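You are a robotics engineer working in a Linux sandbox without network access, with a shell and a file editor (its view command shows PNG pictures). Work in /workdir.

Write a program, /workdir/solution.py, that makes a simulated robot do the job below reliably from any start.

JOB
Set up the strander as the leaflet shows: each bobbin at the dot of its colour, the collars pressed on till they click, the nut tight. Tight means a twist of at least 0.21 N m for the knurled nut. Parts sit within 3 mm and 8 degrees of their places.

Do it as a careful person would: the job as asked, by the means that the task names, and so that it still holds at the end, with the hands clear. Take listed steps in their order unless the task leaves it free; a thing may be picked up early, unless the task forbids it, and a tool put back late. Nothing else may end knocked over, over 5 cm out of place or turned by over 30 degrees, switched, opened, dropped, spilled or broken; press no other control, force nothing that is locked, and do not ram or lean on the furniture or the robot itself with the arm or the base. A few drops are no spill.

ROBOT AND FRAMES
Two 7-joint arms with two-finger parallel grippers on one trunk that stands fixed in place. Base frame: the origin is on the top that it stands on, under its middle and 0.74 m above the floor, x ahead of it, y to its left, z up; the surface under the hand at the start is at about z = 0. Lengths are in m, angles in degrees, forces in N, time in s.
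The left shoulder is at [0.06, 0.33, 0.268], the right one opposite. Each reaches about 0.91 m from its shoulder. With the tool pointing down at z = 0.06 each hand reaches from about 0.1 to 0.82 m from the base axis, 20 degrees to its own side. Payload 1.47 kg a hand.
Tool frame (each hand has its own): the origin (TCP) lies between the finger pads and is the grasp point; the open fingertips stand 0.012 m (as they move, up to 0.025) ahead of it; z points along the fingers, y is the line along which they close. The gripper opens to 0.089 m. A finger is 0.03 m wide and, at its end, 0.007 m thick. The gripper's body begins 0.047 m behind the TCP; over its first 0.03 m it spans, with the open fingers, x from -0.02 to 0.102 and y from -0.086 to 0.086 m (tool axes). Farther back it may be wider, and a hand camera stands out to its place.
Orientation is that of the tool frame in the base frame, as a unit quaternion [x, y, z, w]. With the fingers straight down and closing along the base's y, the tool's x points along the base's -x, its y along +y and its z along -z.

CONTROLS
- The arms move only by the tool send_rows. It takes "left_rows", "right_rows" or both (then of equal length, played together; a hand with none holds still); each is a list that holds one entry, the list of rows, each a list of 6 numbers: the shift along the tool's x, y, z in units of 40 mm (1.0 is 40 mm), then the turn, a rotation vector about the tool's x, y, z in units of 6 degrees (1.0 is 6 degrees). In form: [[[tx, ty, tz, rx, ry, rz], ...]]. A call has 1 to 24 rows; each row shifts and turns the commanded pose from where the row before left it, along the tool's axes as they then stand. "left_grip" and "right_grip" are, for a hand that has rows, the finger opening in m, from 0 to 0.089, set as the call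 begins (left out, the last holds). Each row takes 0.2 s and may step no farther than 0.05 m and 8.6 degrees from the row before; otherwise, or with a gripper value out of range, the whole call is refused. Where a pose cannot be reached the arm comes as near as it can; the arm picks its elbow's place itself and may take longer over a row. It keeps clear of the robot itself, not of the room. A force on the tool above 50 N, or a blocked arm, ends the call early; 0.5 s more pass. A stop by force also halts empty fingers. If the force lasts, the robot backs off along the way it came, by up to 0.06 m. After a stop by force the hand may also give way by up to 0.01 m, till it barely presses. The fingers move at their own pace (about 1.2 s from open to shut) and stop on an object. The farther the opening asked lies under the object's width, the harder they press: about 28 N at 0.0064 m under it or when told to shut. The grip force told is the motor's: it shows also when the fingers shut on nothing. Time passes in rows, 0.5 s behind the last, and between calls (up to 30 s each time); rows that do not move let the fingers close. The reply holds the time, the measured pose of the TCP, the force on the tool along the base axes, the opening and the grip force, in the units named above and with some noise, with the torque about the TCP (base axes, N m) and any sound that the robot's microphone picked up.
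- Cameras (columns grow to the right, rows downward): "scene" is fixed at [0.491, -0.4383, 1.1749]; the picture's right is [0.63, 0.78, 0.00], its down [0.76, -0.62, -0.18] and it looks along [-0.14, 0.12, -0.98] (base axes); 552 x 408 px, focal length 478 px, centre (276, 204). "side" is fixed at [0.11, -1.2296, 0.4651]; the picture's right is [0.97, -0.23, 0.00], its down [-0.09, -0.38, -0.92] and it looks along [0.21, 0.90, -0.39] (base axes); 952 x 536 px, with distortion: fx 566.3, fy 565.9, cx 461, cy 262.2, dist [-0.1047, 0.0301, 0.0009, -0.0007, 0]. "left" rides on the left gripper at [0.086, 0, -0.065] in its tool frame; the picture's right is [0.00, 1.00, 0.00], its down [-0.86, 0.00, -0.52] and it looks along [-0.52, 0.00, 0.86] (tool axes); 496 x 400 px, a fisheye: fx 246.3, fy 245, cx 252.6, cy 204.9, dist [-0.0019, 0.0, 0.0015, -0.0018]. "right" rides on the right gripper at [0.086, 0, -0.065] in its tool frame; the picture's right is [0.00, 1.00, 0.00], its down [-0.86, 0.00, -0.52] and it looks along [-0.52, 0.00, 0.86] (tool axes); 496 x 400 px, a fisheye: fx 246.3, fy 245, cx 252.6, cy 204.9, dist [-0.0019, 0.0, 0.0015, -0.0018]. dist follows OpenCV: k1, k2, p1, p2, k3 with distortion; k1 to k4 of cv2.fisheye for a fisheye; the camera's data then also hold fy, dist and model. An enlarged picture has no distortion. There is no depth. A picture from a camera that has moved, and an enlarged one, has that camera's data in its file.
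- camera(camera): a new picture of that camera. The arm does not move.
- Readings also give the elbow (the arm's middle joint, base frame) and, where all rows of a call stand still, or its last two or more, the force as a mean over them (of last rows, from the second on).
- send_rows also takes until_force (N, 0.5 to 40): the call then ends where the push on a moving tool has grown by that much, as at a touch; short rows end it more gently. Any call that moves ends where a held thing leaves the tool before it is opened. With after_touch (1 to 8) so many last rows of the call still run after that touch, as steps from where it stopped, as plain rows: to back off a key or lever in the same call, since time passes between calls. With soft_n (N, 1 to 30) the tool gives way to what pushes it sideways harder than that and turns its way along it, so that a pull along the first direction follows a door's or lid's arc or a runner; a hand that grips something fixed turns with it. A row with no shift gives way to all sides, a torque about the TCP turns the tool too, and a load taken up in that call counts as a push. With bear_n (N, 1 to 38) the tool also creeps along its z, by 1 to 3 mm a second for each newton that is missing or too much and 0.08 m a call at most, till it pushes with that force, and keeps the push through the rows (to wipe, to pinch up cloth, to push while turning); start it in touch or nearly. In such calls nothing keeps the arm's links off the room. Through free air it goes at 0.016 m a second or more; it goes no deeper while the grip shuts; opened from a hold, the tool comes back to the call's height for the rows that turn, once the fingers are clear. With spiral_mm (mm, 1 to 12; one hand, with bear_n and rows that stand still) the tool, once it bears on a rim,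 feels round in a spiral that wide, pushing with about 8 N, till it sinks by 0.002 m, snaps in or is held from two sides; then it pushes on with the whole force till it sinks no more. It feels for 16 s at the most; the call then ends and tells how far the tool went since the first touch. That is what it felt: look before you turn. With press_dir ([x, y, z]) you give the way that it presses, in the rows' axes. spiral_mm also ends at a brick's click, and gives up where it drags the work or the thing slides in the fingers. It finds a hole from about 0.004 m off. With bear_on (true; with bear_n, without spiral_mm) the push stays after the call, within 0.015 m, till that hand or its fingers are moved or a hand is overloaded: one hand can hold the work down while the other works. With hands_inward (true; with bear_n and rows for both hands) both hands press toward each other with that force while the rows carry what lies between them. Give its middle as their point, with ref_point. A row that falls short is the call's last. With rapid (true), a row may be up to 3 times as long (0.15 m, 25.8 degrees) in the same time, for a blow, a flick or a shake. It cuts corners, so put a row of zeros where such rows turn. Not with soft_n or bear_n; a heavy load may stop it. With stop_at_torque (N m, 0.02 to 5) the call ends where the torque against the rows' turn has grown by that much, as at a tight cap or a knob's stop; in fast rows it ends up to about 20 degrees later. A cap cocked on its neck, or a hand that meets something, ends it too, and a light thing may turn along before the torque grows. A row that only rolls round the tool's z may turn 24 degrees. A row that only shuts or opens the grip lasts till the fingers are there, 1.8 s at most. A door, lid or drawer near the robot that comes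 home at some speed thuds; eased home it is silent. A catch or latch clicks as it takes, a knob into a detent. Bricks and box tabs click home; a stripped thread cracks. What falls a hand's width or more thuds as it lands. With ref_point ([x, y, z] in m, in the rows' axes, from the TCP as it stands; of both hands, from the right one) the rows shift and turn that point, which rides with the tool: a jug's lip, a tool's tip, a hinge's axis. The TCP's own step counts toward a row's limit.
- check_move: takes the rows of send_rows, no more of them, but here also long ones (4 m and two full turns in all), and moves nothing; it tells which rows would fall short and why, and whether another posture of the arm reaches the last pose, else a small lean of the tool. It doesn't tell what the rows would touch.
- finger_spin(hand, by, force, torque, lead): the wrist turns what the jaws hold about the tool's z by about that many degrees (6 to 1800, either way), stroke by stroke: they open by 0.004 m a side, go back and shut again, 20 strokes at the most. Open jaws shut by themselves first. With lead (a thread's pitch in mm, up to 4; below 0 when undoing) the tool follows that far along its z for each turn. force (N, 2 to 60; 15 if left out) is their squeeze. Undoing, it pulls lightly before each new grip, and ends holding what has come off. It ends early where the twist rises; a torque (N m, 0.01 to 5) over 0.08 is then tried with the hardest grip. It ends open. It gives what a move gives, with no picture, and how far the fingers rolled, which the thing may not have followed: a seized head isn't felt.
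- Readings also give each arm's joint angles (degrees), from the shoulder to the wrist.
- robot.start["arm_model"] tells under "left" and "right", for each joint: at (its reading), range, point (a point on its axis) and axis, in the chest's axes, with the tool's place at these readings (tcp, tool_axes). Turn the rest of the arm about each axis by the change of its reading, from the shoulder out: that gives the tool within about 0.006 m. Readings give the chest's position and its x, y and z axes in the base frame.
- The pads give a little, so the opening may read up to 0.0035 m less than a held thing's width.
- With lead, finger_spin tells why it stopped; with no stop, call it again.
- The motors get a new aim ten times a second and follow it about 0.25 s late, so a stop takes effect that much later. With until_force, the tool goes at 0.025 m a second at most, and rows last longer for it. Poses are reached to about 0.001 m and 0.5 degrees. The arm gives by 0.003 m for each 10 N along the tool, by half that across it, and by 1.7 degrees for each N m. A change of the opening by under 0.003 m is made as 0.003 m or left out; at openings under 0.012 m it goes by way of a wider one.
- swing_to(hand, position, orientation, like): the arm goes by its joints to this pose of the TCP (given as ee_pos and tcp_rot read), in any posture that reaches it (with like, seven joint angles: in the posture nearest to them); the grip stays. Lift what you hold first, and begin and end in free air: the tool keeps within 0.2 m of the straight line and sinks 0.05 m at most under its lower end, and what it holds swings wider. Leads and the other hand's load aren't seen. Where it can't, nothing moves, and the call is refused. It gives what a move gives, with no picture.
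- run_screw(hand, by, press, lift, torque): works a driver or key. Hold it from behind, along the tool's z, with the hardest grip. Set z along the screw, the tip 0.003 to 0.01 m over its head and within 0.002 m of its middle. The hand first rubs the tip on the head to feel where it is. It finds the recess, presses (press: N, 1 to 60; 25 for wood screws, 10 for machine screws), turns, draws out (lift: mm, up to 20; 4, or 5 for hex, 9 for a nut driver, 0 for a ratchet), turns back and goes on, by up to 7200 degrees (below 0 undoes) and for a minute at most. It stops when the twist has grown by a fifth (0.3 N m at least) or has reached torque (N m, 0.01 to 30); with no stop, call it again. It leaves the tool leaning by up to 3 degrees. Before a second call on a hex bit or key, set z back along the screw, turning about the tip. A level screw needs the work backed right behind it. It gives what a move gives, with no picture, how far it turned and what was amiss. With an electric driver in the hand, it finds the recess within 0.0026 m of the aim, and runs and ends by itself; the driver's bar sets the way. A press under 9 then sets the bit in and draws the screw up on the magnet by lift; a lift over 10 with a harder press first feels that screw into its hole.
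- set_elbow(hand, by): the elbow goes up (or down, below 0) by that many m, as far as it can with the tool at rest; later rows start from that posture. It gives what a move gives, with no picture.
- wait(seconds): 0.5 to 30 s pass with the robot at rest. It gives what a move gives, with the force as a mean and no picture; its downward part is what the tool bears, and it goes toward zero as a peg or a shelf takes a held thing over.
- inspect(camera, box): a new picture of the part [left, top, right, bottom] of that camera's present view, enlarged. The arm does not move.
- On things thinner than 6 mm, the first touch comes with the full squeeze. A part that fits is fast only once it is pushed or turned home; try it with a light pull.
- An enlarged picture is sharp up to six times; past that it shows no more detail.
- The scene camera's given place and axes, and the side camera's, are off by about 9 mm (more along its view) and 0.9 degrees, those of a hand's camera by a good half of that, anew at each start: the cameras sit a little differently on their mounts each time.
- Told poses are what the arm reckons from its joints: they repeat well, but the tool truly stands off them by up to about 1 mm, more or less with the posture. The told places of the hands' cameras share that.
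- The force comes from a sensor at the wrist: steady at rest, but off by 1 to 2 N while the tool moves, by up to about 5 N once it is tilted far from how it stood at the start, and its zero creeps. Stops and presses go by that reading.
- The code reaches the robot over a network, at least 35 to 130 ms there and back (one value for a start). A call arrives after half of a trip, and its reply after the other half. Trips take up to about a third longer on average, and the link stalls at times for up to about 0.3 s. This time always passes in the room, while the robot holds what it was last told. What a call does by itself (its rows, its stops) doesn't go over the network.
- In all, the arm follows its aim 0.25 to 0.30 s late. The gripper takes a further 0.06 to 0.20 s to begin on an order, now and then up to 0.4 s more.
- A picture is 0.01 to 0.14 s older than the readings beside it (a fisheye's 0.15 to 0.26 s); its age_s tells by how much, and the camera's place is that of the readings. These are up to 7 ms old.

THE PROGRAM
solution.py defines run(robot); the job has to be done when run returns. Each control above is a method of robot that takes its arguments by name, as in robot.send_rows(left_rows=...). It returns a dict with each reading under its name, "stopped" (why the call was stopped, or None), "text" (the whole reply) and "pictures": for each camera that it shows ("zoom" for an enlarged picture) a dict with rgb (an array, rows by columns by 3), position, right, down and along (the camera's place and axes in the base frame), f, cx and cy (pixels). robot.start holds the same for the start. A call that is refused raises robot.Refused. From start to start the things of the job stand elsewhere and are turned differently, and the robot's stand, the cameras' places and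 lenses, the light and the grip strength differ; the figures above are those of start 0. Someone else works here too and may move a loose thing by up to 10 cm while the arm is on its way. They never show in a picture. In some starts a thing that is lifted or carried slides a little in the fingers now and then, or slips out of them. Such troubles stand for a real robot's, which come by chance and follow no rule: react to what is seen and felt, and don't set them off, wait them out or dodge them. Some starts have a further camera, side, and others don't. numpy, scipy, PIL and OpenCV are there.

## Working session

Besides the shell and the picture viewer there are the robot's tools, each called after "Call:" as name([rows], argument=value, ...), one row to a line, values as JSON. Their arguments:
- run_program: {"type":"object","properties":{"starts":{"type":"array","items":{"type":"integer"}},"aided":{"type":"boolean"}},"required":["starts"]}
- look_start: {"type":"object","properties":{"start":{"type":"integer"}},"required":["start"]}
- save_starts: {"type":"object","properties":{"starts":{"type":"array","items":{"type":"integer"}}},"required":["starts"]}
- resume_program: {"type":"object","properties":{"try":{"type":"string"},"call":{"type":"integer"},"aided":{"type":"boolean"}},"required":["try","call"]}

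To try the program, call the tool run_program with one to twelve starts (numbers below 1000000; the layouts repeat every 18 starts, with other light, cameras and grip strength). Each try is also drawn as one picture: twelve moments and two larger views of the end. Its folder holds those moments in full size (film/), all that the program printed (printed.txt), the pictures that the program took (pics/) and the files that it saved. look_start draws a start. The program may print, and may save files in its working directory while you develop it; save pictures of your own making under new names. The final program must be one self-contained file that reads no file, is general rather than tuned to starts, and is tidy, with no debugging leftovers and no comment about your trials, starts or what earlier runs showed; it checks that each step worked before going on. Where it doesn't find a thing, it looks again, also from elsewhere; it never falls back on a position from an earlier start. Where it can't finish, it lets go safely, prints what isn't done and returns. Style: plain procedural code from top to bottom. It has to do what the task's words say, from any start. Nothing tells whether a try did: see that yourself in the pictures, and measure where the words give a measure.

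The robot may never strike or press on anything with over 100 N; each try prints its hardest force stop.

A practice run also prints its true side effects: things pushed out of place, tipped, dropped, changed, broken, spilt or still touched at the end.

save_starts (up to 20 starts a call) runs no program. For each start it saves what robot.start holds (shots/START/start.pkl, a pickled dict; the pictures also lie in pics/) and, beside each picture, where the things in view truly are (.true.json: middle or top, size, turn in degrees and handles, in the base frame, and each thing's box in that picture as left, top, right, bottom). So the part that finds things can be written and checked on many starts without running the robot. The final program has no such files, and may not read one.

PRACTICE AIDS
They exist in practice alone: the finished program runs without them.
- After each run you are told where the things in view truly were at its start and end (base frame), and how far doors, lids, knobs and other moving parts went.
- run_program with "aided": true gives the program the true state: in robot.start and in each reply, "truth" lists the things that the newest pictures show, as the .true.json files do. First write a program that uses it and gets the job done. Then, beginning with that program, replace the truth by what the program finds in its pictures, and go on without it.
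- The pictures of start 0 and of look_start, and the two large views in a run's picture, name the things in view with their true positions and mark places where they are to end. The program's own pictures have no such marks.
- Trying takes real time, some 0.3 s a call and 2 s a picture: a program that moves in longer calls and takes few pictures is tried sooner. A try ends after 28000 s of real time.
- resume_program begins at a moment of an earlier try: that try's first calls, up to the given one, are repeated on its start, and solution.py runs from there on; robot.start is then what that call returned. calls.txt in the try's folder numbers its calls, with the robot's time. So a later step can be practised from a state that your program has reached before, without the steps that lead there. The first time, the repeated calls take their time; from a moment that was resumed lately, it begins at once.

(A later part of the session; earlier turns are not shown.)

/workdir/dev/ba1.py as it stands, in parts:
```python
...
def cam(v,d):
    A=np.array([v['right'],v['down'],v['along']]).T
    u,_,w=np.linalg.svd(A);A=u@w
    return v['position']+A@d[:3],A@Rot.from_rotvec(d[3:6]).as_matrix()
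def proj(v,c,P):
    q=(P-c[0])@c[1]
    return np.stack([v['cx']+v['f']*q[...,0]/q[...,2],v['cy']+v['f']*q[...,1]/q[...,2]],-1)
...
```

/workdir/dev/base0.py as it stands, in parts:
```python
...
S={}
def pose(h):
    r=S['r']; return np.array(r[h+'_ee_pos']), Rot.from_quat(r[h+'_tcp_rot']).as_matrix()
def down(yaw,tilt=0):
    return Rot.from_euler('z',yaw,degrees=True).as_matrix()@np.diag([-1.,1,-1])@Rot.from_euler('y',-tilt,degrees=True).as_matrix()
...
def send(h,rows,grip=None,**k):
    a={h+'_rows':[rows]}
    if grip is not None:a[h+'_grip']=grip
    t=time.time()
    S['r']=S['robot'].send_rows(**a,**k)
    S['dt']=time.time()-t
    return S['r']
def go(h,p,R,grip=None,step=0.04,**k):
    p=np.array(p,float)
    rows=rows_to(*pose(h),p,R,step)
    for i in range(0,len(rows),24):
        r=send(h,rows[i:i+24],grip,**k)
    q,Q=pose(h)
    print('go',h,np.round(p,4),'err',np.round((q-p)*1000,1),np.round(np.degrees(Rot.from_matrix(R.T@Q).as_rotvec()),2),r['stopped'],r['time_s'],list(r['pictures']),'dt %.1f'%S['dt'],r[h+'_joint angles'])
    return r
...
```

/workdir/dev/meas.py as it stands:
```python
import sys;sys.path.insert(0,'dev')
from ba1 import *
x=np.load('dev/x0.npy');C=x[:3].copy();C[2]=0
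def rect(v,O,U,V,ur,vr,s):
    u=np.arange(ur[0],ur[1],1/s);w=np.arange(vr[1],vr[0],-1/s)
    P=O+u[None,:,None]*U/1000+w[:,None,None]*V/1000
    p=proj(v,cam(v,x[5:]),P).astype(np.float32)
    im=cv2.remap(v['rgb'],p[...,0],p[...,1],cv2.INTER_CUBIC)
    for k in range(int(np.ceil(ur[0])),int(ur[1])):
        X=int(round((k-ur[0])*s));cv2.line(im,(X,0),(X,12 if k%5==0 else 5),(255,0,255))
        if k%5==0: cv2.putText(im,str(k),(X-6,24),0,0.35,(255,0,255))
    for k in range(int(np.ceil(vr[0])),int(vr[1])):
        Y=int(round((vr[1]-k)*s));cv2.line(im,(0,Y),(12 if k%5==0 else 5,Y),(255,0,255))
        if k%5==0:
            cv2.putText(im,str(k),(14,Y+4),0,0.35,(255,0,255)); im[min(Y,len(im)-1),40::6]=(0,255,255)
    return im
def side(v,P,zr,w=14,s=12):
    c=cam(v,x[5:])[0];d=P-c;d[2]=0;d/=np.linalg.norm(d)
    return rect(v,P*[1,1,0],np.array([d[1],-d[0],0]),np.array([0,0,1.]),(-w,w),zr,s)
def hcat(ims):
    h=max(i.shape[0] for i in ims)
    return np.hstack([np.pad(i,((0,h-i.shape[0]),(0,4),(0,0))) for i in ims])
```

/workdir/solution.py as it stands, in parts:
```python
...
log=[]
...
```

Call:
run_program(starts=[0])

```text
start 0: the program ran to its end; ended at 29 s after 21 calls; force stops 0; side effects: none; picture: runs/007_start0/film.png
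truly, at the start (base frame, m): red core bobbin middle [0.435, -0.111, 0.025], turned 43.0 degrees; blue core bobbin middle [0.182, -0.038, 0.025], turned 56.0 degrees; yellow core bobbin middle [0.331, 0.079, 0.025], turned -159.0 degrees; green core bobbin middle [0.543, 0.009, 0.025], turned 21.0 degrees; brown core bobbin middle [0.223, 0.085, 0.025], turned 39.0 degrees; white core bobbin middle [0.271, -0.008, 0.025], turned -79.0 degrees; lay plate middle [0.458, -0.696, 0.009], turned -98.0 degrees; die bridge middle [0.148, -0.581, 0.008], turned -54.0 degrees; closing die middle [0.45, -0.46, 0.011], turned 164.0 degrees; locking collar middle [0.235, -0.374, 0.008], turned 63.0 degrees; locking collar middle [0.422, -0.407, 0.008], turned -20.0 degrees; locking collar middle [0.406, -0.518, 0.008], turned -179.0 degrees; locking collar middle [0.282, -0.501, 0.008], turned 165.0 degrees; locking collar middle [0.347, -0.452, 0.008], turned -177.0 degrees; locking collar middle [0.445, -0.564, 0.008], turned -126.0 degrees; knurled nut middle [0.61, -0.556, 0.011], turned 39.0 degrees
truly, at the end (base frame, m): red core bobbin middle [0.435, -0.111, 0.025], turned 43.0 degrees; blue core bobbin middle [0.182, -0.038, 0.025], turned 56.0 degrees; yellow core bobbin middle [0.331, 0.079, 0.025], turned -159.0 degrees; green core bobbin middle [0.543, 0.009, 0.025], turned 21.0 degrees; brown core bobbin middle [0.223, 0.085, 0.025], turned 39.0 degrees; white core bobbin middle [0.271, -0.008, 0.025], turned -79.0 degrees; lay plate middle [0.458, -0.696, 0.009], turned -98.0 degrees; die bridge middle [0.148, -0.581, 0.008], turned -54.0 degrees; closing die middle [0.45, -0.46, 0.011], turned 164.0 degrees; locking collar middle [0.235, -0.374, 0.008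], turned 63.0 degrees; locking collar middle [0.422, -0.407, 0.008], turned -20.0 degrees; locking collar middle [0.406, -0.518, 0.008], turned -179.0 degrees; locking collar middle [0.282, -0.501, 0.008], turned 165.0 degrees; locking collar middle [0.347, -0.452, 0.008], turned -177.0 degrees; locking collar middle [0.445, -0.564, 0.008], turned -126.0 degrees; knurled nut middle [0.61, -0.556, 0.011], turned 39.0 degrees
go left [0.35 0.05 0.3 ] err [-0.2  0.5 -0.7] [0.   0.   0.11] None 1.2 [] dt 0.6 [38.6, -14.9, 4.7, 120.6, 1.3, 74.2, -137.3]
go right [ 0.35 -0.4   0.42] err [-0.3  0.8 -0.2] [-0.16  0.   -0.  ] None 4.3 [] dt 1.3 [-22.5, -31.5, 5.7, 113.8, 3.0, 97.7, 72.8]
go right [ 0.35 -0.3   0.45] err [-0.1 -0.7 -0.3] [ 0.14  0.13 -0.08] None 6.7 [] dt 1.2 [-19.5, -24.9, -13.0, 120.2, 48.4, 112.9, 68.1]
zoom 2.51 times; it has an f, cx and cy of its own {'position': array([ 0.3501, -0.4005,  0.4078]), 'right': array([-1.    ,  0.0012, -0.0029]), 'down': array([-0.0029, -0.0196,  0.9998]), 'along': array([0.0012, 0.9998, 0.0196]), 'f': 618.4, 'cx': 249.6, 'cy': 291.3, 'age_s': 0.195} (496, 496, 3) dt 1.1
go left [0.35 0.05 0.3 ] err [-0.3 -0.2  0. ] [-0.16 -0.   -0.32] None 11.0 [] dt 1.6 [148.6, -72.7, -55.9, 114.4, -58.2, 111.4, -175.0]
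zoom 2.51 times; it has an f, cx and cy of its own {'position': array([ 0.3501, -0.4004,  0.4078]), 'right': array([-1.    ,  0.0011, -0.0028]), 'down': array([-0.0028, -0.0196,  0.9998]), 'along': array([0.0011, 0.9998, 0.0196]), 'f': 618.4, 'cx': 249.6, 'cy': 291.3, 'age_s': 0.188} (496, 496, 3) dt 0.6
zoom 2.51 times; it has an f, cx and cy of its own {'position': array([ 0.3501, -0.4005,  0.4078]), 'right': array([-1.    ,  0.0013, -0.0028]), 'down': array([-0.0028, -0.0196,  0.9998]), 'along': array([0.0012, 0.9998, 0.0196]), 'f': 618.4, 'cx': 249.6, 'cy': 291.3, 'age_s': 0.195} (496, 496, 3) dt 0.6
zoom 2.51 times; it has an f, cx and cy of its own {'position': array([ 0.3501, -0.4005,  0.4078]), 'right': array([-1.    ,  0.0013, -0.0028]), 'down': array([-0.0028, -0.0196,  0.9998]), 'along': array([0.0012, 0.9998, 0.0196]), 'f': 618.4, 'cx': 249.6, 'cy': 291.3, 'age_s': 0.201} (496, 496, 3) dt 0.6
zoom 2.51 times; it has an f, cx and cy of its own {'position': array([ 0.3501, -0.4005,  0.4078]), 'right': array([-1.    ,  0.0013, -0.0028]), 'down': array([-0.0028, -0.0196,  0.9998]), 'along': array([0.0012, 0.9998, 0.0196]), 'f': 618.4, 'cx': 249.6, 'cy': 291.3, 'age_s': 0.199} (496, 496, 3) dt 0.7
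zoom 2.51 times; it has an f, cx and cy of its own {'position': array([ 0.3501, -0.4005,  0.4078]), 'right': array([-1.    ,  0.0013, -0.0028]), 'down': array([-0.0028, -0.0196,  0.9998]), 'along': array([0.0012, 0.9998, 0.0196]), 'f': 618.4, 'cx': 249.6, 'cy': 291.3, 'age_s': 0.206} (496, 496, 3) dt 0.6
```

```bash
cd /workdir; cat > dev/m4.py <<'E'
from meas import *
G=pickle.load(open('runs/007_start0/log.pkl','rb'))
ims=[]
def r2(v,U):
    p,R=v['other'];s=2.2
    im=rect(v,p,R@U,-R[:,2],(-110,110),(-30,200),s)
    return im
import meas
def rect(v,O,U,V,ur,vr,s):
    u=np.arange(ur[0],ur[1],1/s);w=np.arange(vr[1],vr[0],-1/s)
    P=O+u[None,:,None]*U/1000+w[:,None,None]*V/1000
    p=proj(v,cam(v,x[5:]),P).astype(np.float32)
    im=cv2.remap(v['rgb'],p[...,0],p[...,1],cv2.INTER_CUBIC)
    im=(255*(im/255.)**0.6).astype(np.uint8)
    for k in range(-100,101,20):
        X=int(round((k-ur[0])*s));im[::5,X]=(255,0,255);cv2.putText(im,str(k),(X-10,12),0,0.35,(0,0,255))
    for k in range(-20,200,20):
        Y=int(round((vr[1]-k)*s));im[Y,::5]=(255,0,255);cv2.putText(im,str(k),(1,Y-2),0,0.35,(0,0,255))
    cv2.putText(im,str(v['grip']),(40,30),0,0.5,(255,0,0))
    return im
ims=[r2(G[0],np.array([1.,0,0]))]+[r2(v,np.array([0,1.,0])) for v in G[1:]]
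cv2.imwrite('pics/m2.png',np.vstack([hcat(ims[:3]),hcat(ims[3:])])[...,::-1])
E
python3 dev/m4.py && echo ok
```

```text
ok
```

View /workdir/pics/m.png

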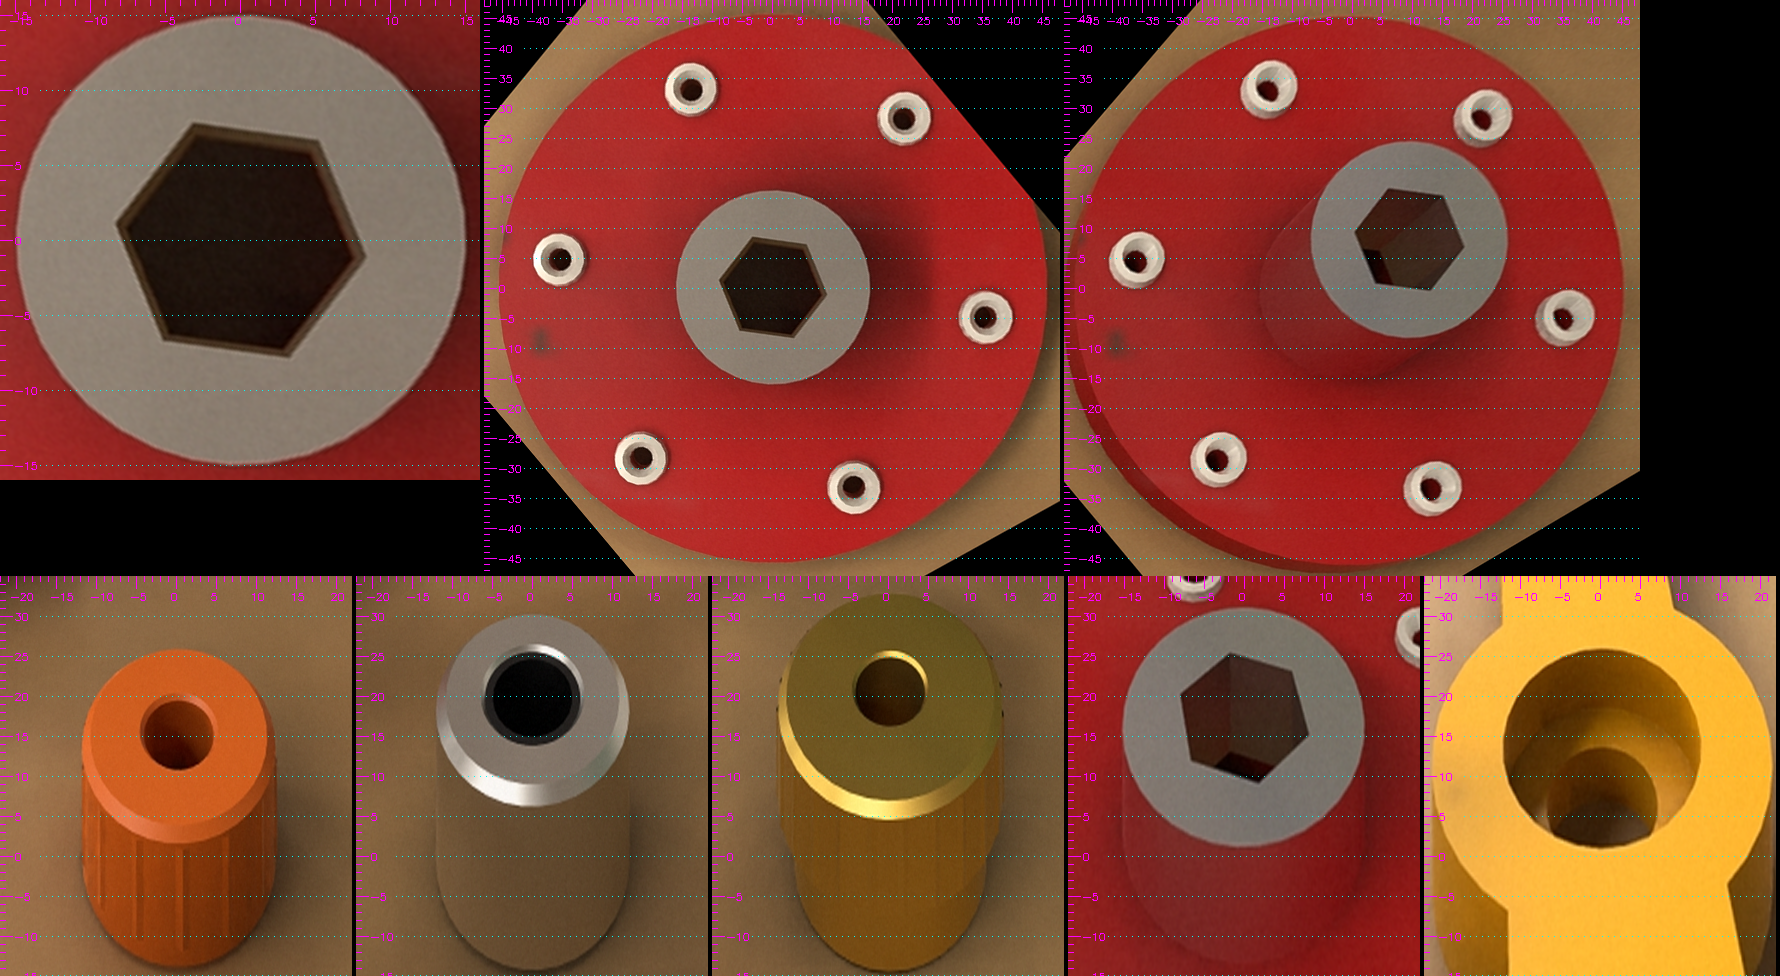

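View /workdir/pics/m2.png

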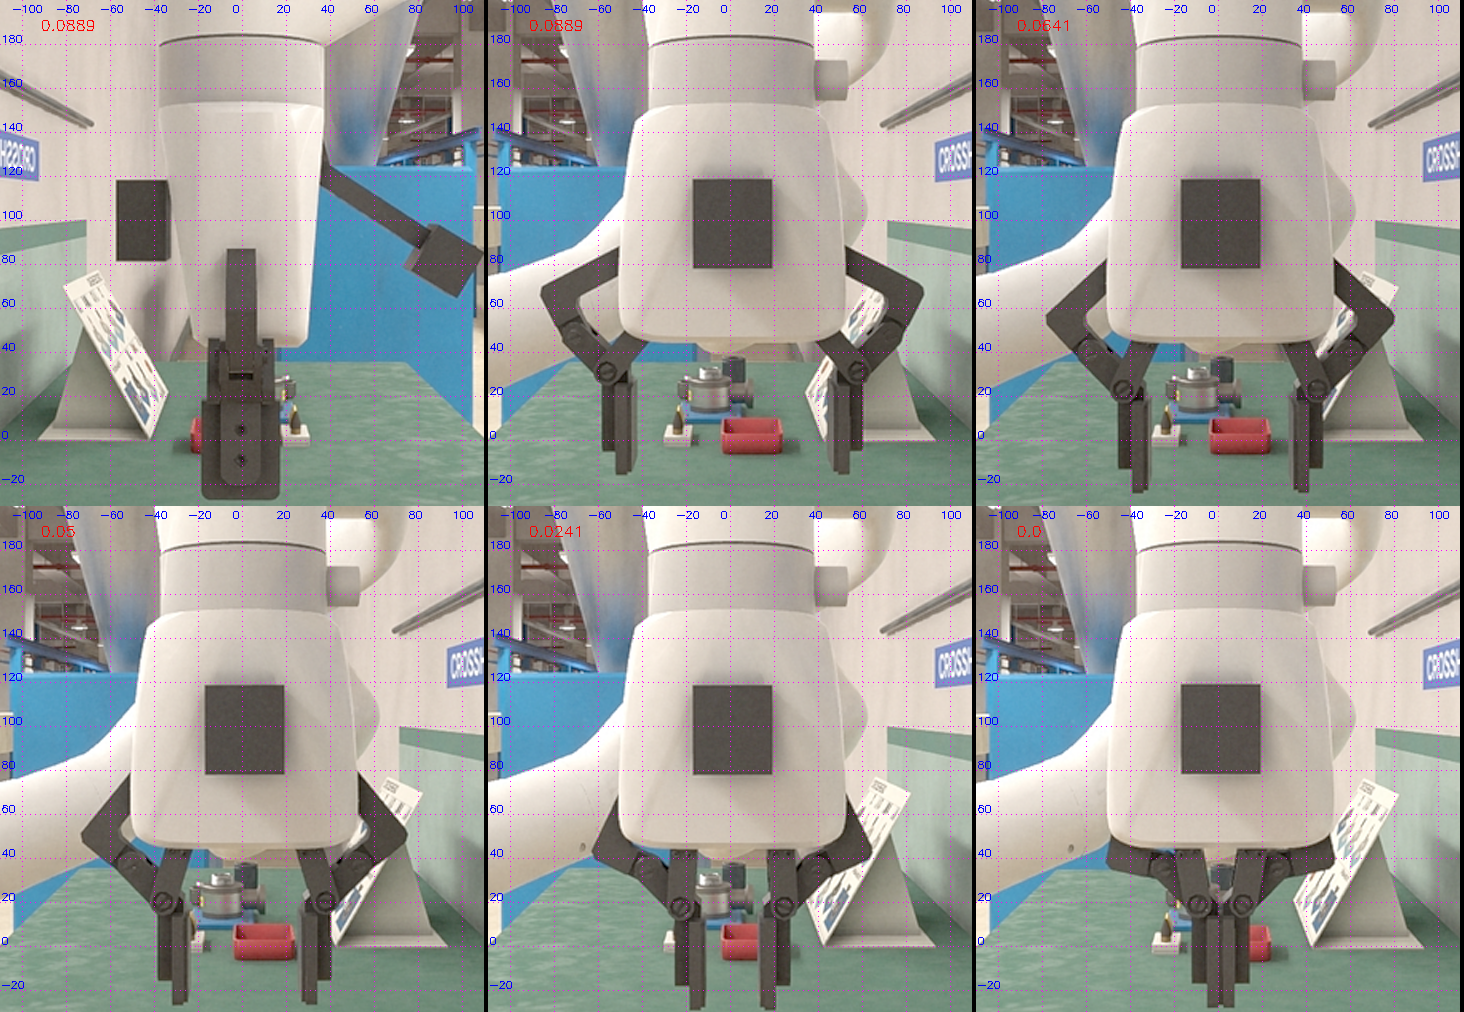

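```bash
cd /workdir; cat dev/base0.py - > solution.py <<'E'
def chk(h,ways):
    p,R=pose(h);rows=[]
    for q,Q in ways:
        rows.append(list(map(float,np.r_[R.T@(np.array(q)-p)/0.04,np.degrees(Rot.from_matrix(R.T@Q).as_rotvec())/6])));p,R=np.array(q),Q
    t=time.time();r=S['robot'].check_move(**{h+'_rows':[rows]})
    print('CHK',np.round(ways[-1][0],3),{k:v for k,v in r.items() if k not in('pictures',)},'dt %.1f'%(time.time()-t))
def run(robot):
    S['robot']=robot;S['r']=robot.start
    go('left',[0.35,0.3,0.38],down(0))
    P=np.array([0.35,-0.45,0.3]);R=down(120)
    go('right',P,R)
    for i in range(4):
        go('right',P,R)
    for i in range(3):
        r=send('right',[[0]*6]*2);print('still',np.round((pose('right')[0]-P)*1000,1))
    for d in (0.0003,0.0003,0.0003,0.0003,-0.0003,-0.0003,-0.0003,-0.0003,-0.0003,0.002,-0.002):
        r=send('right',[[d/.04,0,0,0,0,0]]);print('step',d,np.round(R.T@(pose('right')[0]-P)*1000,1))
    for k in range(2):
      for d in (0.03,-0.03):
        r=send('right',[[0,0,d/.04,0,0,0]]);print('zstep',d,np.round(R.T@(pose('right')[0]-P)*1000,1))
    go('right',[0.36,-0.33,0.3],down(180))
    for rr in (0.22,0.19,0.16,0.13):
        chk('right',[([0.06+rr,-0.33,0.3],down(180)),([0.06+rr,-0.33,0.03],down(180))])
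    chk('right',[([0.19,-0.33,0.3],down(180,-20)),([0.19,-0.33,0.03],down(180,-20))])
    chk('right',[([0.19,-0.33,0.3],down(180,20)),([0.19,-0.33,0.03],down(180,20))])
    chk('right',[([0.07,-0.08,0.3],down(270)),([0.07,-0.08,0.03],down(270))])
    chk('right',[([0.80,-0.33,0.3],down(180)),([0.80,-0.33,0.03],down(180))])
    chk('right',[([0.3,0.2,0.3],down(240)),([0.17,0.3,0.2],down(240)),([0.17,0.3,0.03],down(240))])
    r=robot.swing_to(hand='right',position=[0.3,-0.55,0.3],orientation=list(Rot.from_matrix(down(140)).as_quat()),like=[-42,-30,0,130,0,80,0]);print(r['text'])
E
```

```text
(no output)
```

Call:
run_program(starts=[0])

```text
start 0: the program ran to its end; ended at 30 s after 35 calls; force stops 0; side effects: none; picture: runs/008_start0/film.png
truly, at the start (base frame, m): red core bobbin middle [0.435, -0.111, 0.025], turned 43.0 degrees; blue core bobbin middle [0.182, -0.038, 0.025], turned 56.0 degrees; yellow core bobbin middle [0.331, 0.079, 0.025], turned -159.0 degrees; green core bobbin middle [0.543, 0.009, 0.025], turned 21.0 degrees; brown core bobbin middle [0.223, 0.085, 0.025], turned 39.0 degrees; white core bobbin middle [0.271, -0.008, 0.025], turned -79.0 degrees; lay plate middle [0.458, -0.696, 0.009], turned -98.0 degrees; die bridge middle [0.148, -0.581, 0.008], turned -54.0 degrees; closing die middle [0.45, -0.46, 0.011], turned 164.0 degrees; locking collar middle [0.235, -0.374, 0.008], turned 63.0 degrees; locking collar middle [0.422, -0.407, 0.008], turned -20.0 degrees; locking collar middle [0.406, -0.518, 0.008], turned -179.0 degrees; locking collar middle [0.282, -0.501, 0.008], turned 165.0 degrees; locking collar middle [0.347, -0.452, 0.008], turned -177.0 degrees; locking collar middle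 [0.445, -0.564, 0.008], turned -126.0 degrees; knurled nut middle [0.61, -0.556, 0.011], turned 39.0 degrees
truly, at the end (base frame, m): red core bobbin middle [0.435, -0.111, 0.025], turned 43.0 degrees; blue core bobbin middle [0.182, -0.038, 0.025], turned 56.0 degrees; yellow core bobbin middle [0.331, 0.079, 0.025], turned -159.0 degrees; green core bobbin middle [0.543, 0.009, 0.025], turned 21.0 degrees; brown core bobbin middle [0.223, 0.085, 0.025], turned 39.0 degrees; white core bobbin middle [0.271, -0.008, 0.025], turned -79.0 degrees; lay plate middle [0.458, -0.696, 0.009], turned -98.0 degrees; die bridge middle [0.148, -0.581, 0.008], turned -54.0 degrees; closing die middle [0.45, -0.46, 0.011], turned 164.0 degrees; locking collar middle [0.235, -0.374, 0.008], turned 63.0 degrees; locking collar middle [0.422, -0.407, 0.008], turned -20.0 degrees; locking collar middle [0.406, -0.518, 0.008], turned -179.0 degrees; locking collar middle [0.282, -0.501, 0.008], turned 165.0 degrees; locking collar middle [0.347, -0.452, 0.008], turned -177.0 degrees; locking collar middle [0.445, -0.564, 0.008], turned -126.0 degrees; knurled nut middle [0.61, -0.556, 0.011], turned 39.0 degrees
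0.08 m and 0.0 degrees; another posture of the arm reaches the last pose)'} dt 0.4
CHK [ 0.19 -0.33  0.03] {'stopped': None, 'text': "right hand would fall short: row 2 (row 2: the arm would meet the robot's body; short by 0.226 m and 0.0 degrees; no clear posture reaches the last pose from here; it does with the tool turned by [-20.0, 21.0, -7.0] degrees about the base axes)", 'right hand would fall short': "row 2 (row 2: the arm would meet the robot's body; short by 0.226 m and 0.0 degrees; no clear posture reaches the last pose from here; it does with the tool turned by [-20.0, 21.0, -7.0] degrees about the base axes)"} dt 0.4
CHK [ 0.19 -0.33  0.03] {'stopped': None, 'text': 'every row is in reach', 'every row is in reach': ''} dt 0.1
CHK [ 0.07 -0.08  0.03] {'stopped': None, 'text': 'every row is in reach', 'every row is in reach': ''} dt 0.9
CHK [ 0.8  -0.33  0.03] {'stopped': None, 'text': 'right hand would fall short: row 1, 2 (row 1: the arm is stretched; short by 0.078 m and 0.0 degrees; no clear posture reaches the last pose from here; it does with the tool turned by [0.0, -15.0, 0.0] degrees about the base axes)', 'right hand would fall short': 'row 1, 2 (row 1: the arm is stretched; short by 0.078 m and 0.0 degrees; no clear posture reaches the last pose from here; it does with the tool turned by [0.0, -15.0, 0.0] degrees about the base axes)'} dt 0.6
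CHK [0.17 0.3  0.03] {'stopped': None, 'text': 'right hand would fall short: row 2, 3 (row 2: the arm would meet the other arm; short by 0.099 m and 0.0 degrees; no clear posture reaches the last pose from here)', 'right hand would fall short': 'row 2, 3 (row 2: the arm would meet the other arm; short by 0.099 m and 0.0 degrees; no clear posture reaches the last pose from here)'} dt 0.6
time_s: 29.7
left_ee_pos: [0.3502, 0.2993, 0.3805]
left_tcp_rot: [0.001, 1.0, 0.0, 0.0]
left_ft_force: [0.1, 0.1, -0.1]
left_ft_torque: [-0.02, 0.01, 0.0]
left_grip_width: 0.0889
left_gripper_force: 0.0
left_joint angles: [28.3, -36.4, -14.3, 122.7, -8.5, 92.8, -163.8]
left_elbow: [-0.0508, 0.404, 0.5341]
right_ee_pos: [0.3, -0.5501, 0.3002]
right_tcp_rot: [0.94, -0.341, -0.001, -0.002]
right_ft_force: [0.2, 0.2, -0.5]
right_ft_torque: [-0.03, 0.04, 0.0]
right_grip_width: 0.0889
right_gripper_force: 0.1
right_joint angles: [-40.2, -30.0, -1.9, 132.8, -0.8, 77.3, -1.8]
right_elbow: [-0.0181, -0.2661, 0.548]
chest position: [0.0, -0.0001, 0.268]
chest axes: [[1.0, -0.0001, 0.0], [0.0001, 1.0, 0.0], [0.0, 0.0, 1.0]]
```

```bash
cd /workdir; head -29 runs/008_start0/printed.txt | cut -c1-260
```

```text
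go left [0.35 0.3  0.38] err [ 0.2 -0.7  0. ] [0.   0.   0.11] None 3.0 [] dt 1.5 [28.3, -36.4, -14.3, 122.8, -8.5, 92.8, -163.8]
go right [ 0.35 -0.45  0.3 ] err [ 0.1  0.5 -0.1] [ 0.21  0.14 -0.25] None 6.8 [] dt 1.7 [-16.3, -32.8, -4.8, 134.9, -2.5, 77.7, 40.0]
go right [ 0.35 -0.45  0.3 ] err [ 0.3 -0.9 -0.1] [-0.37 -0.18 -0.1 ] None 7.6 [] dt 0.6 [-16.5, -32.2, -4.7, 134.3, -2.7, 78.2, 40.1]
go right [ 0.35 -0.45  0.3 ] err [0.3 0.2 0.2] [0.27 0.24 0.41] None 8.5 [] dt 0.4 [-16.5, -32.9, -4.6, 134.9, -2.5, 77.7, 40.5]
go right [ 0.35 -0.45  0.3 ] err [ 0.3  0.2 -0.1] [ 0.13 -0.47 -0.1 ] None 9.3 [] dt 0.4 [-16.4, -32.5, -4.8, 134.5, -2.4, 78.1, 40.0]
go right [ 0.35 -0.45  0.3 ] err [-0.5 -0.3  0.1] [-0.24  0.27 -0.1 ] None 10.1 [] dt 0.4 [-16.5, -32.8, -4.5, 134.8, -2.9, 77.8, 40.3]
still [-0.5 -0.3 -0.1]
still [-0.5 -0.3  0. ]
still [-0.5 -0.3  0. ]
step 0.0003 [0.  0.6 0. ]
step 0.0003 [0.  0.6 0. ]
step 0.0003 [0.  0.6 0. ]
step 0.0003 [1.  0.2 0.3]
step -0.0003 [0.9 0.2 0.2]
step -0.0003 [-0.   0.7 -0.1]
step -0.0003 [0.  0.7 0. ]
step -0.0003 [0.  0.7 0. ]
step -0.0003 [-1.1  0.7  0. ]
step 0.002 [ 1.2  0.8 -0.4]
step -0.002 [-0.8  0.8 -0.7]
zstep 0.03 [-0.8  1.2 29.6]
zstep -0.03 [-0.8  0.2  0.1]
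zstep 0.03 [-0.8  0.9 30.1]
zstep -0.03 [-0.9  0.3  0. ]
go right [ 0.36 -0.33  0.3 ] err [0.  0.7 0.2] [-0.34 -0.23 -0.  ] None 27.4 [] dt 1.2 [3.1, -35.3, -2.1, 136.4, -1.5, 79.0, 1.7]
CHK [ 0.28 -0.33  0.03] {'stopped': None, 'text': 'every row is in reach', 'every row is in reach': ''} dt 0.1
CHK [ 0.25 -0.33  0.03] {'stopped': None, 'text': 'every row is in reach', 'every row is in reach': ''} dt 0.4
CHK [ 0.22 -0.33  0.03] {'stopped': None, 'text': 'right hand would fall short: row 2 (row 2: joint 2, 4 at its end (1 is at the shoulder); short by 0.035 m and 0.0 degrees; another posture of the arm reaches the last pose)', 'right hand would fall short': 'ro
CHK [ 0.19 -0.33  0.03] {'stopped': None, 'text': 'right hand would fall short: row 2 (row 2: joint 2, 4 at its end (1 is at the shoulder); short by 0.08 m and 0.0 degrees; another posture of the arm reaches the last pose)', 'right hand would fall short': 'row
```

```bash
cd /workdir; cat > dev/base1.py <<'E'
import numpy as np, time, pickle
from scipy.spatial.transform import Rotation as Rot
S={'aim':{}}
def pose(h):
    r=S['r']; return np.array(r[h+'_ee_pos']), Rot.from_quat(r[h+'_tcp_rot']).as_matrix()
def down(head,tilt=0):
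    return Rot.from_euler('z',head+180,degrees=True).as_matrix()@np.diag([-1.,1,-1])@Rot.from_euler('y',-tilt,degrees=True).as_matrix()
def rep(h,tag):
    r=S['r']
    extra=[l for l in r['text'].split('\n') if not l.startswith(('left_','right_','chest','time_s','right joints','left joints'))]
    print(tag,'t',r['time_s'],r[h+'_ee_pos'],'F',r[h+'_ft_force'],'T',r[h+'_ft_torque'],'w',r[h+'_grip_width'],r[h+'_gripper_force'],'J7',r[h+'_joint angles'][6],r['stopped'],extra)
def send(h,rows,grip=None,tag='send',**k):
    a={h+'_rows':[rows]}
    if grip is not None:a[h+'_grip']=grip
    S['r']=S['robot'].send_rows(**a,**k)
    if S['r']['stopped'] or k: S['aim'][h]=pose(h)
    if tag: rep(h,tag)
    return S['r']
def go(h,p,R,grip=None,step=0.04,tag=None,**k):
    p=np.array(p,float);p0,R0=S['aim'].get(h) or pose(h)
    rv=Rot.from_matrix(R0.T@R).as_rotvec()
    n=int(max(1,np.ceil(np.linalg.norm(p-p0)/step),np.ceil(np.degrees(np.linalg.norm(rv))/7.5)))
    rows=[];Q=R0
    for i in range(n):
        rows.append(list(map(float,np.r_[Q.T@(p-p0)/n/0.04,np.degrees(rv)/n/6])))
        Q=Q@Rot.from_rotvec(rv/n).as_matrix()
    S['aim'][h]=(p,R)
    for i in range(0,len(rows),24):
        r=send(h,rows[i:i+24],grip,tag,**k)
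        if r['stopped']:
            if not tag: rep(h,'STOP')
            break
    return r
def grip(h,w): return send(h,[[0]*6],w,'grip %.3f'%w)
def swing(h,p,R,like=None):
    S['r']=S['robot'].swing_to(hand=h,position=list(map(float,p)),orientation=list(Rot.from_matrix(R).as_quat()),**({'like':like} if like else {}));S['aim'][h]=(np.array(p,float),R)
log=[]
def snap(h,box,tag):
    S['r']=S['robot'].wait(seconds=0.5)
    r=S['robot'].inspect(camera=h,box=box) if box else S['robot'].camera(camera=h)
    log.append(dict(list(r['pictures'].values())[0],pose=pose(h),hand=h,tag=tag,grip=S['r'][h+'_grip_width']))
    pickle.dump(log,open('log.pkl','wb'))
E
cat dev/base1.py - > solution.py <<'E'
C=np.array([0.3254,-0.2503])
h='right'
def pick(P,z,head,w,dia):
    go(h,[*S['aim'][h][0][:2],0.28],S['aim'][h][1])
    go(h,[*P,0.28],down(head),w);go(h,[*P,z+.03],down(head));go(h,[*P,z],down(head),step=.01,tag='at')
    grip(h,dia-0.008)
    go(h,[*P,0.28],down(head),tag='lifted')
    snap(h,[170,90,335,255],'held')
def place(P,z0,z1,head,f=8):
    go(h,[*P,0.28],down(head));go(h,[*P,z0],down(head),tag='hover')
    snap(h,None,'hover')
    go(h,[*P,z1],down(head),step=0.003,until_force=f,tag='insert')
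def run(robot):
    S['robot']=robot;S['r']=robot.start
    go('left',[0.35,0.35,0.38],down(150))
    swing(h,[0.35,-0.4,0.35],down(0),[-15,-25,0,120,0,85,-15])
    G=C+[0.0875,0]
    pick([0.543,0.009],0.040,90,0.075,0.052)
    place(G,0.155,0.076,0);grip(h,0.064)
    pick([0.4451,-0.5642],0.027,-30,0.045,0.024)
    place(G,0.14,0.112,0,5)
    for i in range(2): send(h,[[0]*6]*5,bear_n=12+10*i,tag='bear')
    grip(h,0.036)
    pick([0.4594,-0.6958],0.032,-8-60,0.05,0.030)
    place(C,0.205,0.152,0);grip(h,0.042)
    pick([0.6102,-0.5555],0.032,-60,0.05,0.028)
    place(C,0.205,0.165,0,4)
    for i in range(3):
        S['r']=robot.finger_spin(hand=h,by=1800,lead=1.25,torque=0.3);rep(h,'spin')
        S['aim'][h]=pose(h)
        snap(h,[170,90,335,255],'spun')
E
```

```text
(no output)
```

Call:
run_program(starts=[0])

```text
start 0: the program ran to its end; ended at 270 s after 69 calls; force stops 0; side effects: none; picture: runs/009_start0/film.png
truly, at the start (base frame, m): red core bobbin middle [0.435, -0.111, 0.025], turned 43.0 degrees; blue core bobbin middle [0.182, -0.038, 0.025], turned 56.0 degrees; yellow core bobbin middle [0.331, 0.079, 0.025], turned -159.0 degrees; green core bobbin middle [0.543, 0.009, 0.025], turned 21.0 degrees; brown core bobbin middle [0.223, 0.085, 0.025], turned 39.0 degrees; white core bobbin middle [0.271, -0.008, 0.025], turned -79.0 degrees; lay plate middle [0.458, -0.696, 0.009], turned -98.0 degrees; die bridge middle [0.148, -0.581, 0.008], turned -54.0 degrees; closing die middle [0.45, -0.46, 0.011], turned 164.0 degrees; locking collar middle [0.235, -0.374, 0.008], turned 63.0 degrees; locking collar middle [0.422, -0.407, 0.008], turned -20.0 degrees; locking collar middle [0.406, -0.518, 0.008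], turned -179.0 degrees; locking collar middle [0.282, -0.501, 0.008], turned 165.0 degrees; locking collar middle [0.347, -0.452, 0.008], turned -177.0 degrees; locking collar middle [0.445, -0.564, 0.008], turned -126.0 degrees; knurled nut middle [0.61, -0.556, 0.011], turned 39.0 degrees
truly, at the end (base frame, m): red core bobbin middle [0.435, -0.111, 0.025], turned 43.0 degrees; blue core bobbin middle [0.182, -0.038, 0.025], turned 56.0 degrees; yellow core bobbin middle [0.331, 0.079, 0.025], turned -159.0 degrees; green core bobbin middle [0.413, -0.25, 0.065], turned -68.0 degrees; brown core bobbin middle [0.223, 0.085, 0.025], turned 39.0 degrees; white core bobbin middle [0.271, -0.008, 0.025], turned -79.0 degrees; lay plate middle [0.325, -0.25, 0.134], turned -30.0 degrees; die bridge middle [0.148, -0.581, 0.008], turned -54.0 degrees; closing die middle [0.45, -0.46, 0.011], turned 164.0 degrees; locking collar middle [0.235, -0.374, 0.008], turned 63.0 degrees; locking collar middle [0.422, -0.407, 0.008], turned -20.0 degrees; locking collar middle [0.406, -0.518, 0.008], turned -179.0 degrees; locking collar middle [0.282, -0.501, 0.008], turned 165.0 degrees; locking collar middle [0.347, -0.452, 0.008], turned -177.0 degrees; locking collar middle [0.413, -0.25, 0.099], turned -101.0 degrees; knurled nut middle [0.325, -0.25, 0.153], turned 84.0 degrees
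 59.9 [0.4112, -0.2501, 0.1151] F [0.0, 0.1, 0.1] T [-0.02, 0.0, 0.0] w 0.0356 0.1 J7 10.9 None []
at t 68.4 [0.4614, -0.6967, 0.028] F [-0.4, 1.2, 5.2] T [0.01, 0.23, -0.02] w 0.05 0.9 J7 16.6 None []
grip 0.022 t 70.4 [0.4614, -0.6981, 0.03] F [-1.2, -0.2, 8.1] T [0.13, -0.18, 0.11] w 0.0288 27.9 J7 16.7 None []
lifted t 72.4 [0.4609, -0.6963, 0.2716] F [-0.1, -0.2, -1.8] T [0.03, 0.01, 0.0] w 0.0288 28.0 J7 22.0 None []
hover t 77.5 [0.3264, -0.2512, 0.1988] F [0.5, -0.2, -1.1] T [0.02, 0.07, 0.0] w 0.0288 28.1 J7 10.4 None []
insert t 82.8 [0.3268, -0.2506, 0.155] F [0.3, 0.3, 0.6] T [0.0, 0.02, 0.01] w 0.0288 27.9 J7 10.5 stopped in row 18 (right hand): the force on the tool changed by as much as was asked; the commanded pose now lies on the row's line, as far along as the tool got ["stopped in row 18 (right hand): the force on the tool changed by as much as was asked; the commanded pose now lies on the row's line, as far along as the tool got"]
grip 0.042 t 83.8 [0.3261, -0.2512, 0.1551] F [0.2, 0.2, 0.1] T [-0.03, 0.04, 0.01] w 0.0418 0.1 J7 10.4 None []
at t 91.9 [0.6095, -0.5555, 0.0309] F [0.1, 0.1, -0.2] T [-0.03, 0.02, -0.01] w 0.0497 0.0 J7 33.7 None []
grip 0.020 t 94.0 [0.6094, -0.5553, 0.0307] F [0.2, 0.0, 0.0] T [-0.02, 0.04, 0.0] w 0.0277 27.6 J7 33.7 None []
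lifted t 96.2 [0.6091, -0.5552, 0.2791] F [0.3, 0.0, -1.0] T [-0.01, 0.05, 0.0] w 0.0277 27.8 J7 35.5 None []
hover t 101.3 [0.3246, -0.2506, 0.2042] F [0.3, 0.0, 0.0] T [-0.01, 0.03, 0.01] w 0.0277 27.4 J7 11.4 None []
insert t 105.0 [0.3244, -0.2501, 0.1814] F [0.5, 0.0, -0.1] T [0.05, 0.06, 0.01] w 0.0277 27.4 J7 11.3 stopped in row 10 (right hand): the force on the tool changed by as much as was asked; the commanded pose now lies on the row's line, as far along as the tool got ["stopped in row 10 (right hand): the force on the tool changed by as much as was asked; the commanded pose now lies on the row's line, as far along as the tool got"]
spin t 169.0 [0.3254, -0.2504, 0.1774] F [-0.1, 0.0, 0.0] T [0.0, -0.01, 0.01] w 0.0418 0.0 J7 169.0 None ['fingers rolled: 1080.0', 'strokes: 7']
spin t 232.3 [0.3257, -0.2497, 0.1737] F [0.0, -0.4, -0.2] T [0.05, 0.0, 0.01] w 0.0418 0.1 J7 170.2 None ['fingers rolled: 900.0', 'strokes: 6']
spin t 268.4 [0.3249, -0.2498, 0.1727] F [0.2, -0.7, -0.2] T [0.1, 0.04, 0.02] w 0.0418 0.1 J7 49.0 the twist at the wrist rose to the torque asked for ['fingers rolled: 189.0', 'strokes: 4', 'stopped: the twist at the wrist rose to the torque asked for']
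```

```bash
cd /workdir; head -18 runs/009_start0/printed.txt | cut -c1-250; python3 - <<'E'
import pickle,cv2,numpy as np
L=pickle.load(open('runs/009_start0/log.pkl','rb'))
ims=[cv2.resize(np.pad(v['rgb'],((0,496-v['rgb'].shape[0]),(0,0),(0,0))),(400,400),interpolation=cv2.INTER_AREA) for v in L]
ims=ims[:8]+ims[-2:]
cv2.imwrite('pics/m.png',np.vstack([np.hstack(ims[:5]),np.hstack(ims[5:10])])[...,::-1])
E
```

```text
at t 14.3 [0.5433, 0.0093, 0.0399] F [0.3, -0.1, -0.3] T [0.0, 0.04, 0.01] w 0.0749 0.0 J7 -45.1 None []
grip 0.044 t 16.6 [0.5432, 0.009, 0.0402] F [0.1, 0.1, 0.3] T [-0.07, 0.01, 0.01] w 0.0515 27.2 J7 -45.1 None []
lifted t 19.2 [0.5439, 0.0085, 0.2795] F [0.0, 0.3, -2.1] T [-0.04, -0.01, 0.01] w 0.0515 27.6 J7 -49.5 None []
hover t 25.6 [0.4139, -0.2502, 0.1547] F [0.5, 0.1, -1.7] T [-0.02, 0.07, 0.0] w 0.0515 27.4 J7 9.7 None []
insert t 32.2 [0.4136, -0.2504, 0.0852] F [0.3, 0.0, -1.7] T [0.0, 0.04, 0.0] w 0.0515 27.5 J7 11.3 None []
insert t 33.6 [0.414, -0.2501, 0.0803] F [0.0, -0.2, -2.1] T [0.01, -0.01, 0.0] w 0.0515 27.1 J7 11.5 stopped in row 3 (right hand): the force on the tool changed by as much as was asked; the commanded pose now lies on the row's line, as far along as
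grip 0.064 t 34.8 [0.414, -0.2501, 0.0803] F [0.1, 0.0, 0.0] T [0.0, 0.02, 0.01] w 0.0637 0.1 J7 11.5 None []
at t 42.5 [0.443, -0.5637, 0.0252] F [0.8, 0.0, 0.2] T [0.0, 0.1, 0.01] w 0.0446 0.0 J7 -7.5 None []
grip 0.016 t 44.6 [0.443, -0.5636, 0.0255] F [-0.9, -0.2, 2.7] T [0.0, 0.08, 0.0] w 0.0238 27.6 J7 -7.3 None []
lifted t 47.4 [0.4419, -0.5656, 0.2766] F [0.3, 0.0, 0.0] T [-0.01, 0.05, 0.0] w 0.0238 27.1 J7 -0.5 None []
hover t 52.2 [0.4117, -0.2508, 0.1393] F [0.0, 0.1, 0.2] T [-0.03, 0.0, 0.0] w 0.0238 27.2 J7 10.2 None []
insert t 55.0 [0.412, -0.2506, 0.1296] F [-0.2, -0.1, 0.2] T [0.03, 0.04, 0.0] w 0.0238 26.9 J7 10.4 stopped in row 5 (right hand): the force on the tool changed by as much as was asked; the commanded pose now lies on the row's line, as far along as 
bear t 56.6 [0.4115, -0.2503, 0.1274] F [-7.6, 0.5, 12.0] T [0.04, 0.28, 0.01] w 0.0238 27.9 J7 10.3 None []
bear t 58.2 [0.4113, -0.25, 0.1152] F [-12.3, -0.3, 21.7] T [-0.08, 0.3, 0.0] w 0.0238 26.7 J7 10.9 None ['heard: snap']
grip 0.036 t 59.9 [0.4112, -0.2501, 0.1151] F [0.0, 0.1, 0.1] T [-0.02, 0.0, 0.0] w 0.0356 0.1 J7 10.9 None []
at t 68.4 [0.4614, -0.6967, 0.028] F [-0.4, 1.2, 5.2] T [0.01, 0.23, -0.02] w 0.05 0.9 J7 16.6 None []
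grip 0.022 t 70.4 [0.4614, -0.6981, 0.03] F [-1.2, -0.2, 8.1] T [0.13, -0.18, 0.11] w 0.0288 27.9 J7 16.7 None []
lifted t 72.4 [0.4609, -0.6963, 0.2716] F [-0.1, -0.2, -1.8] T [0.03, 0.01, 0.0] w 0.0288 28.0 J7 22.0 None []
```

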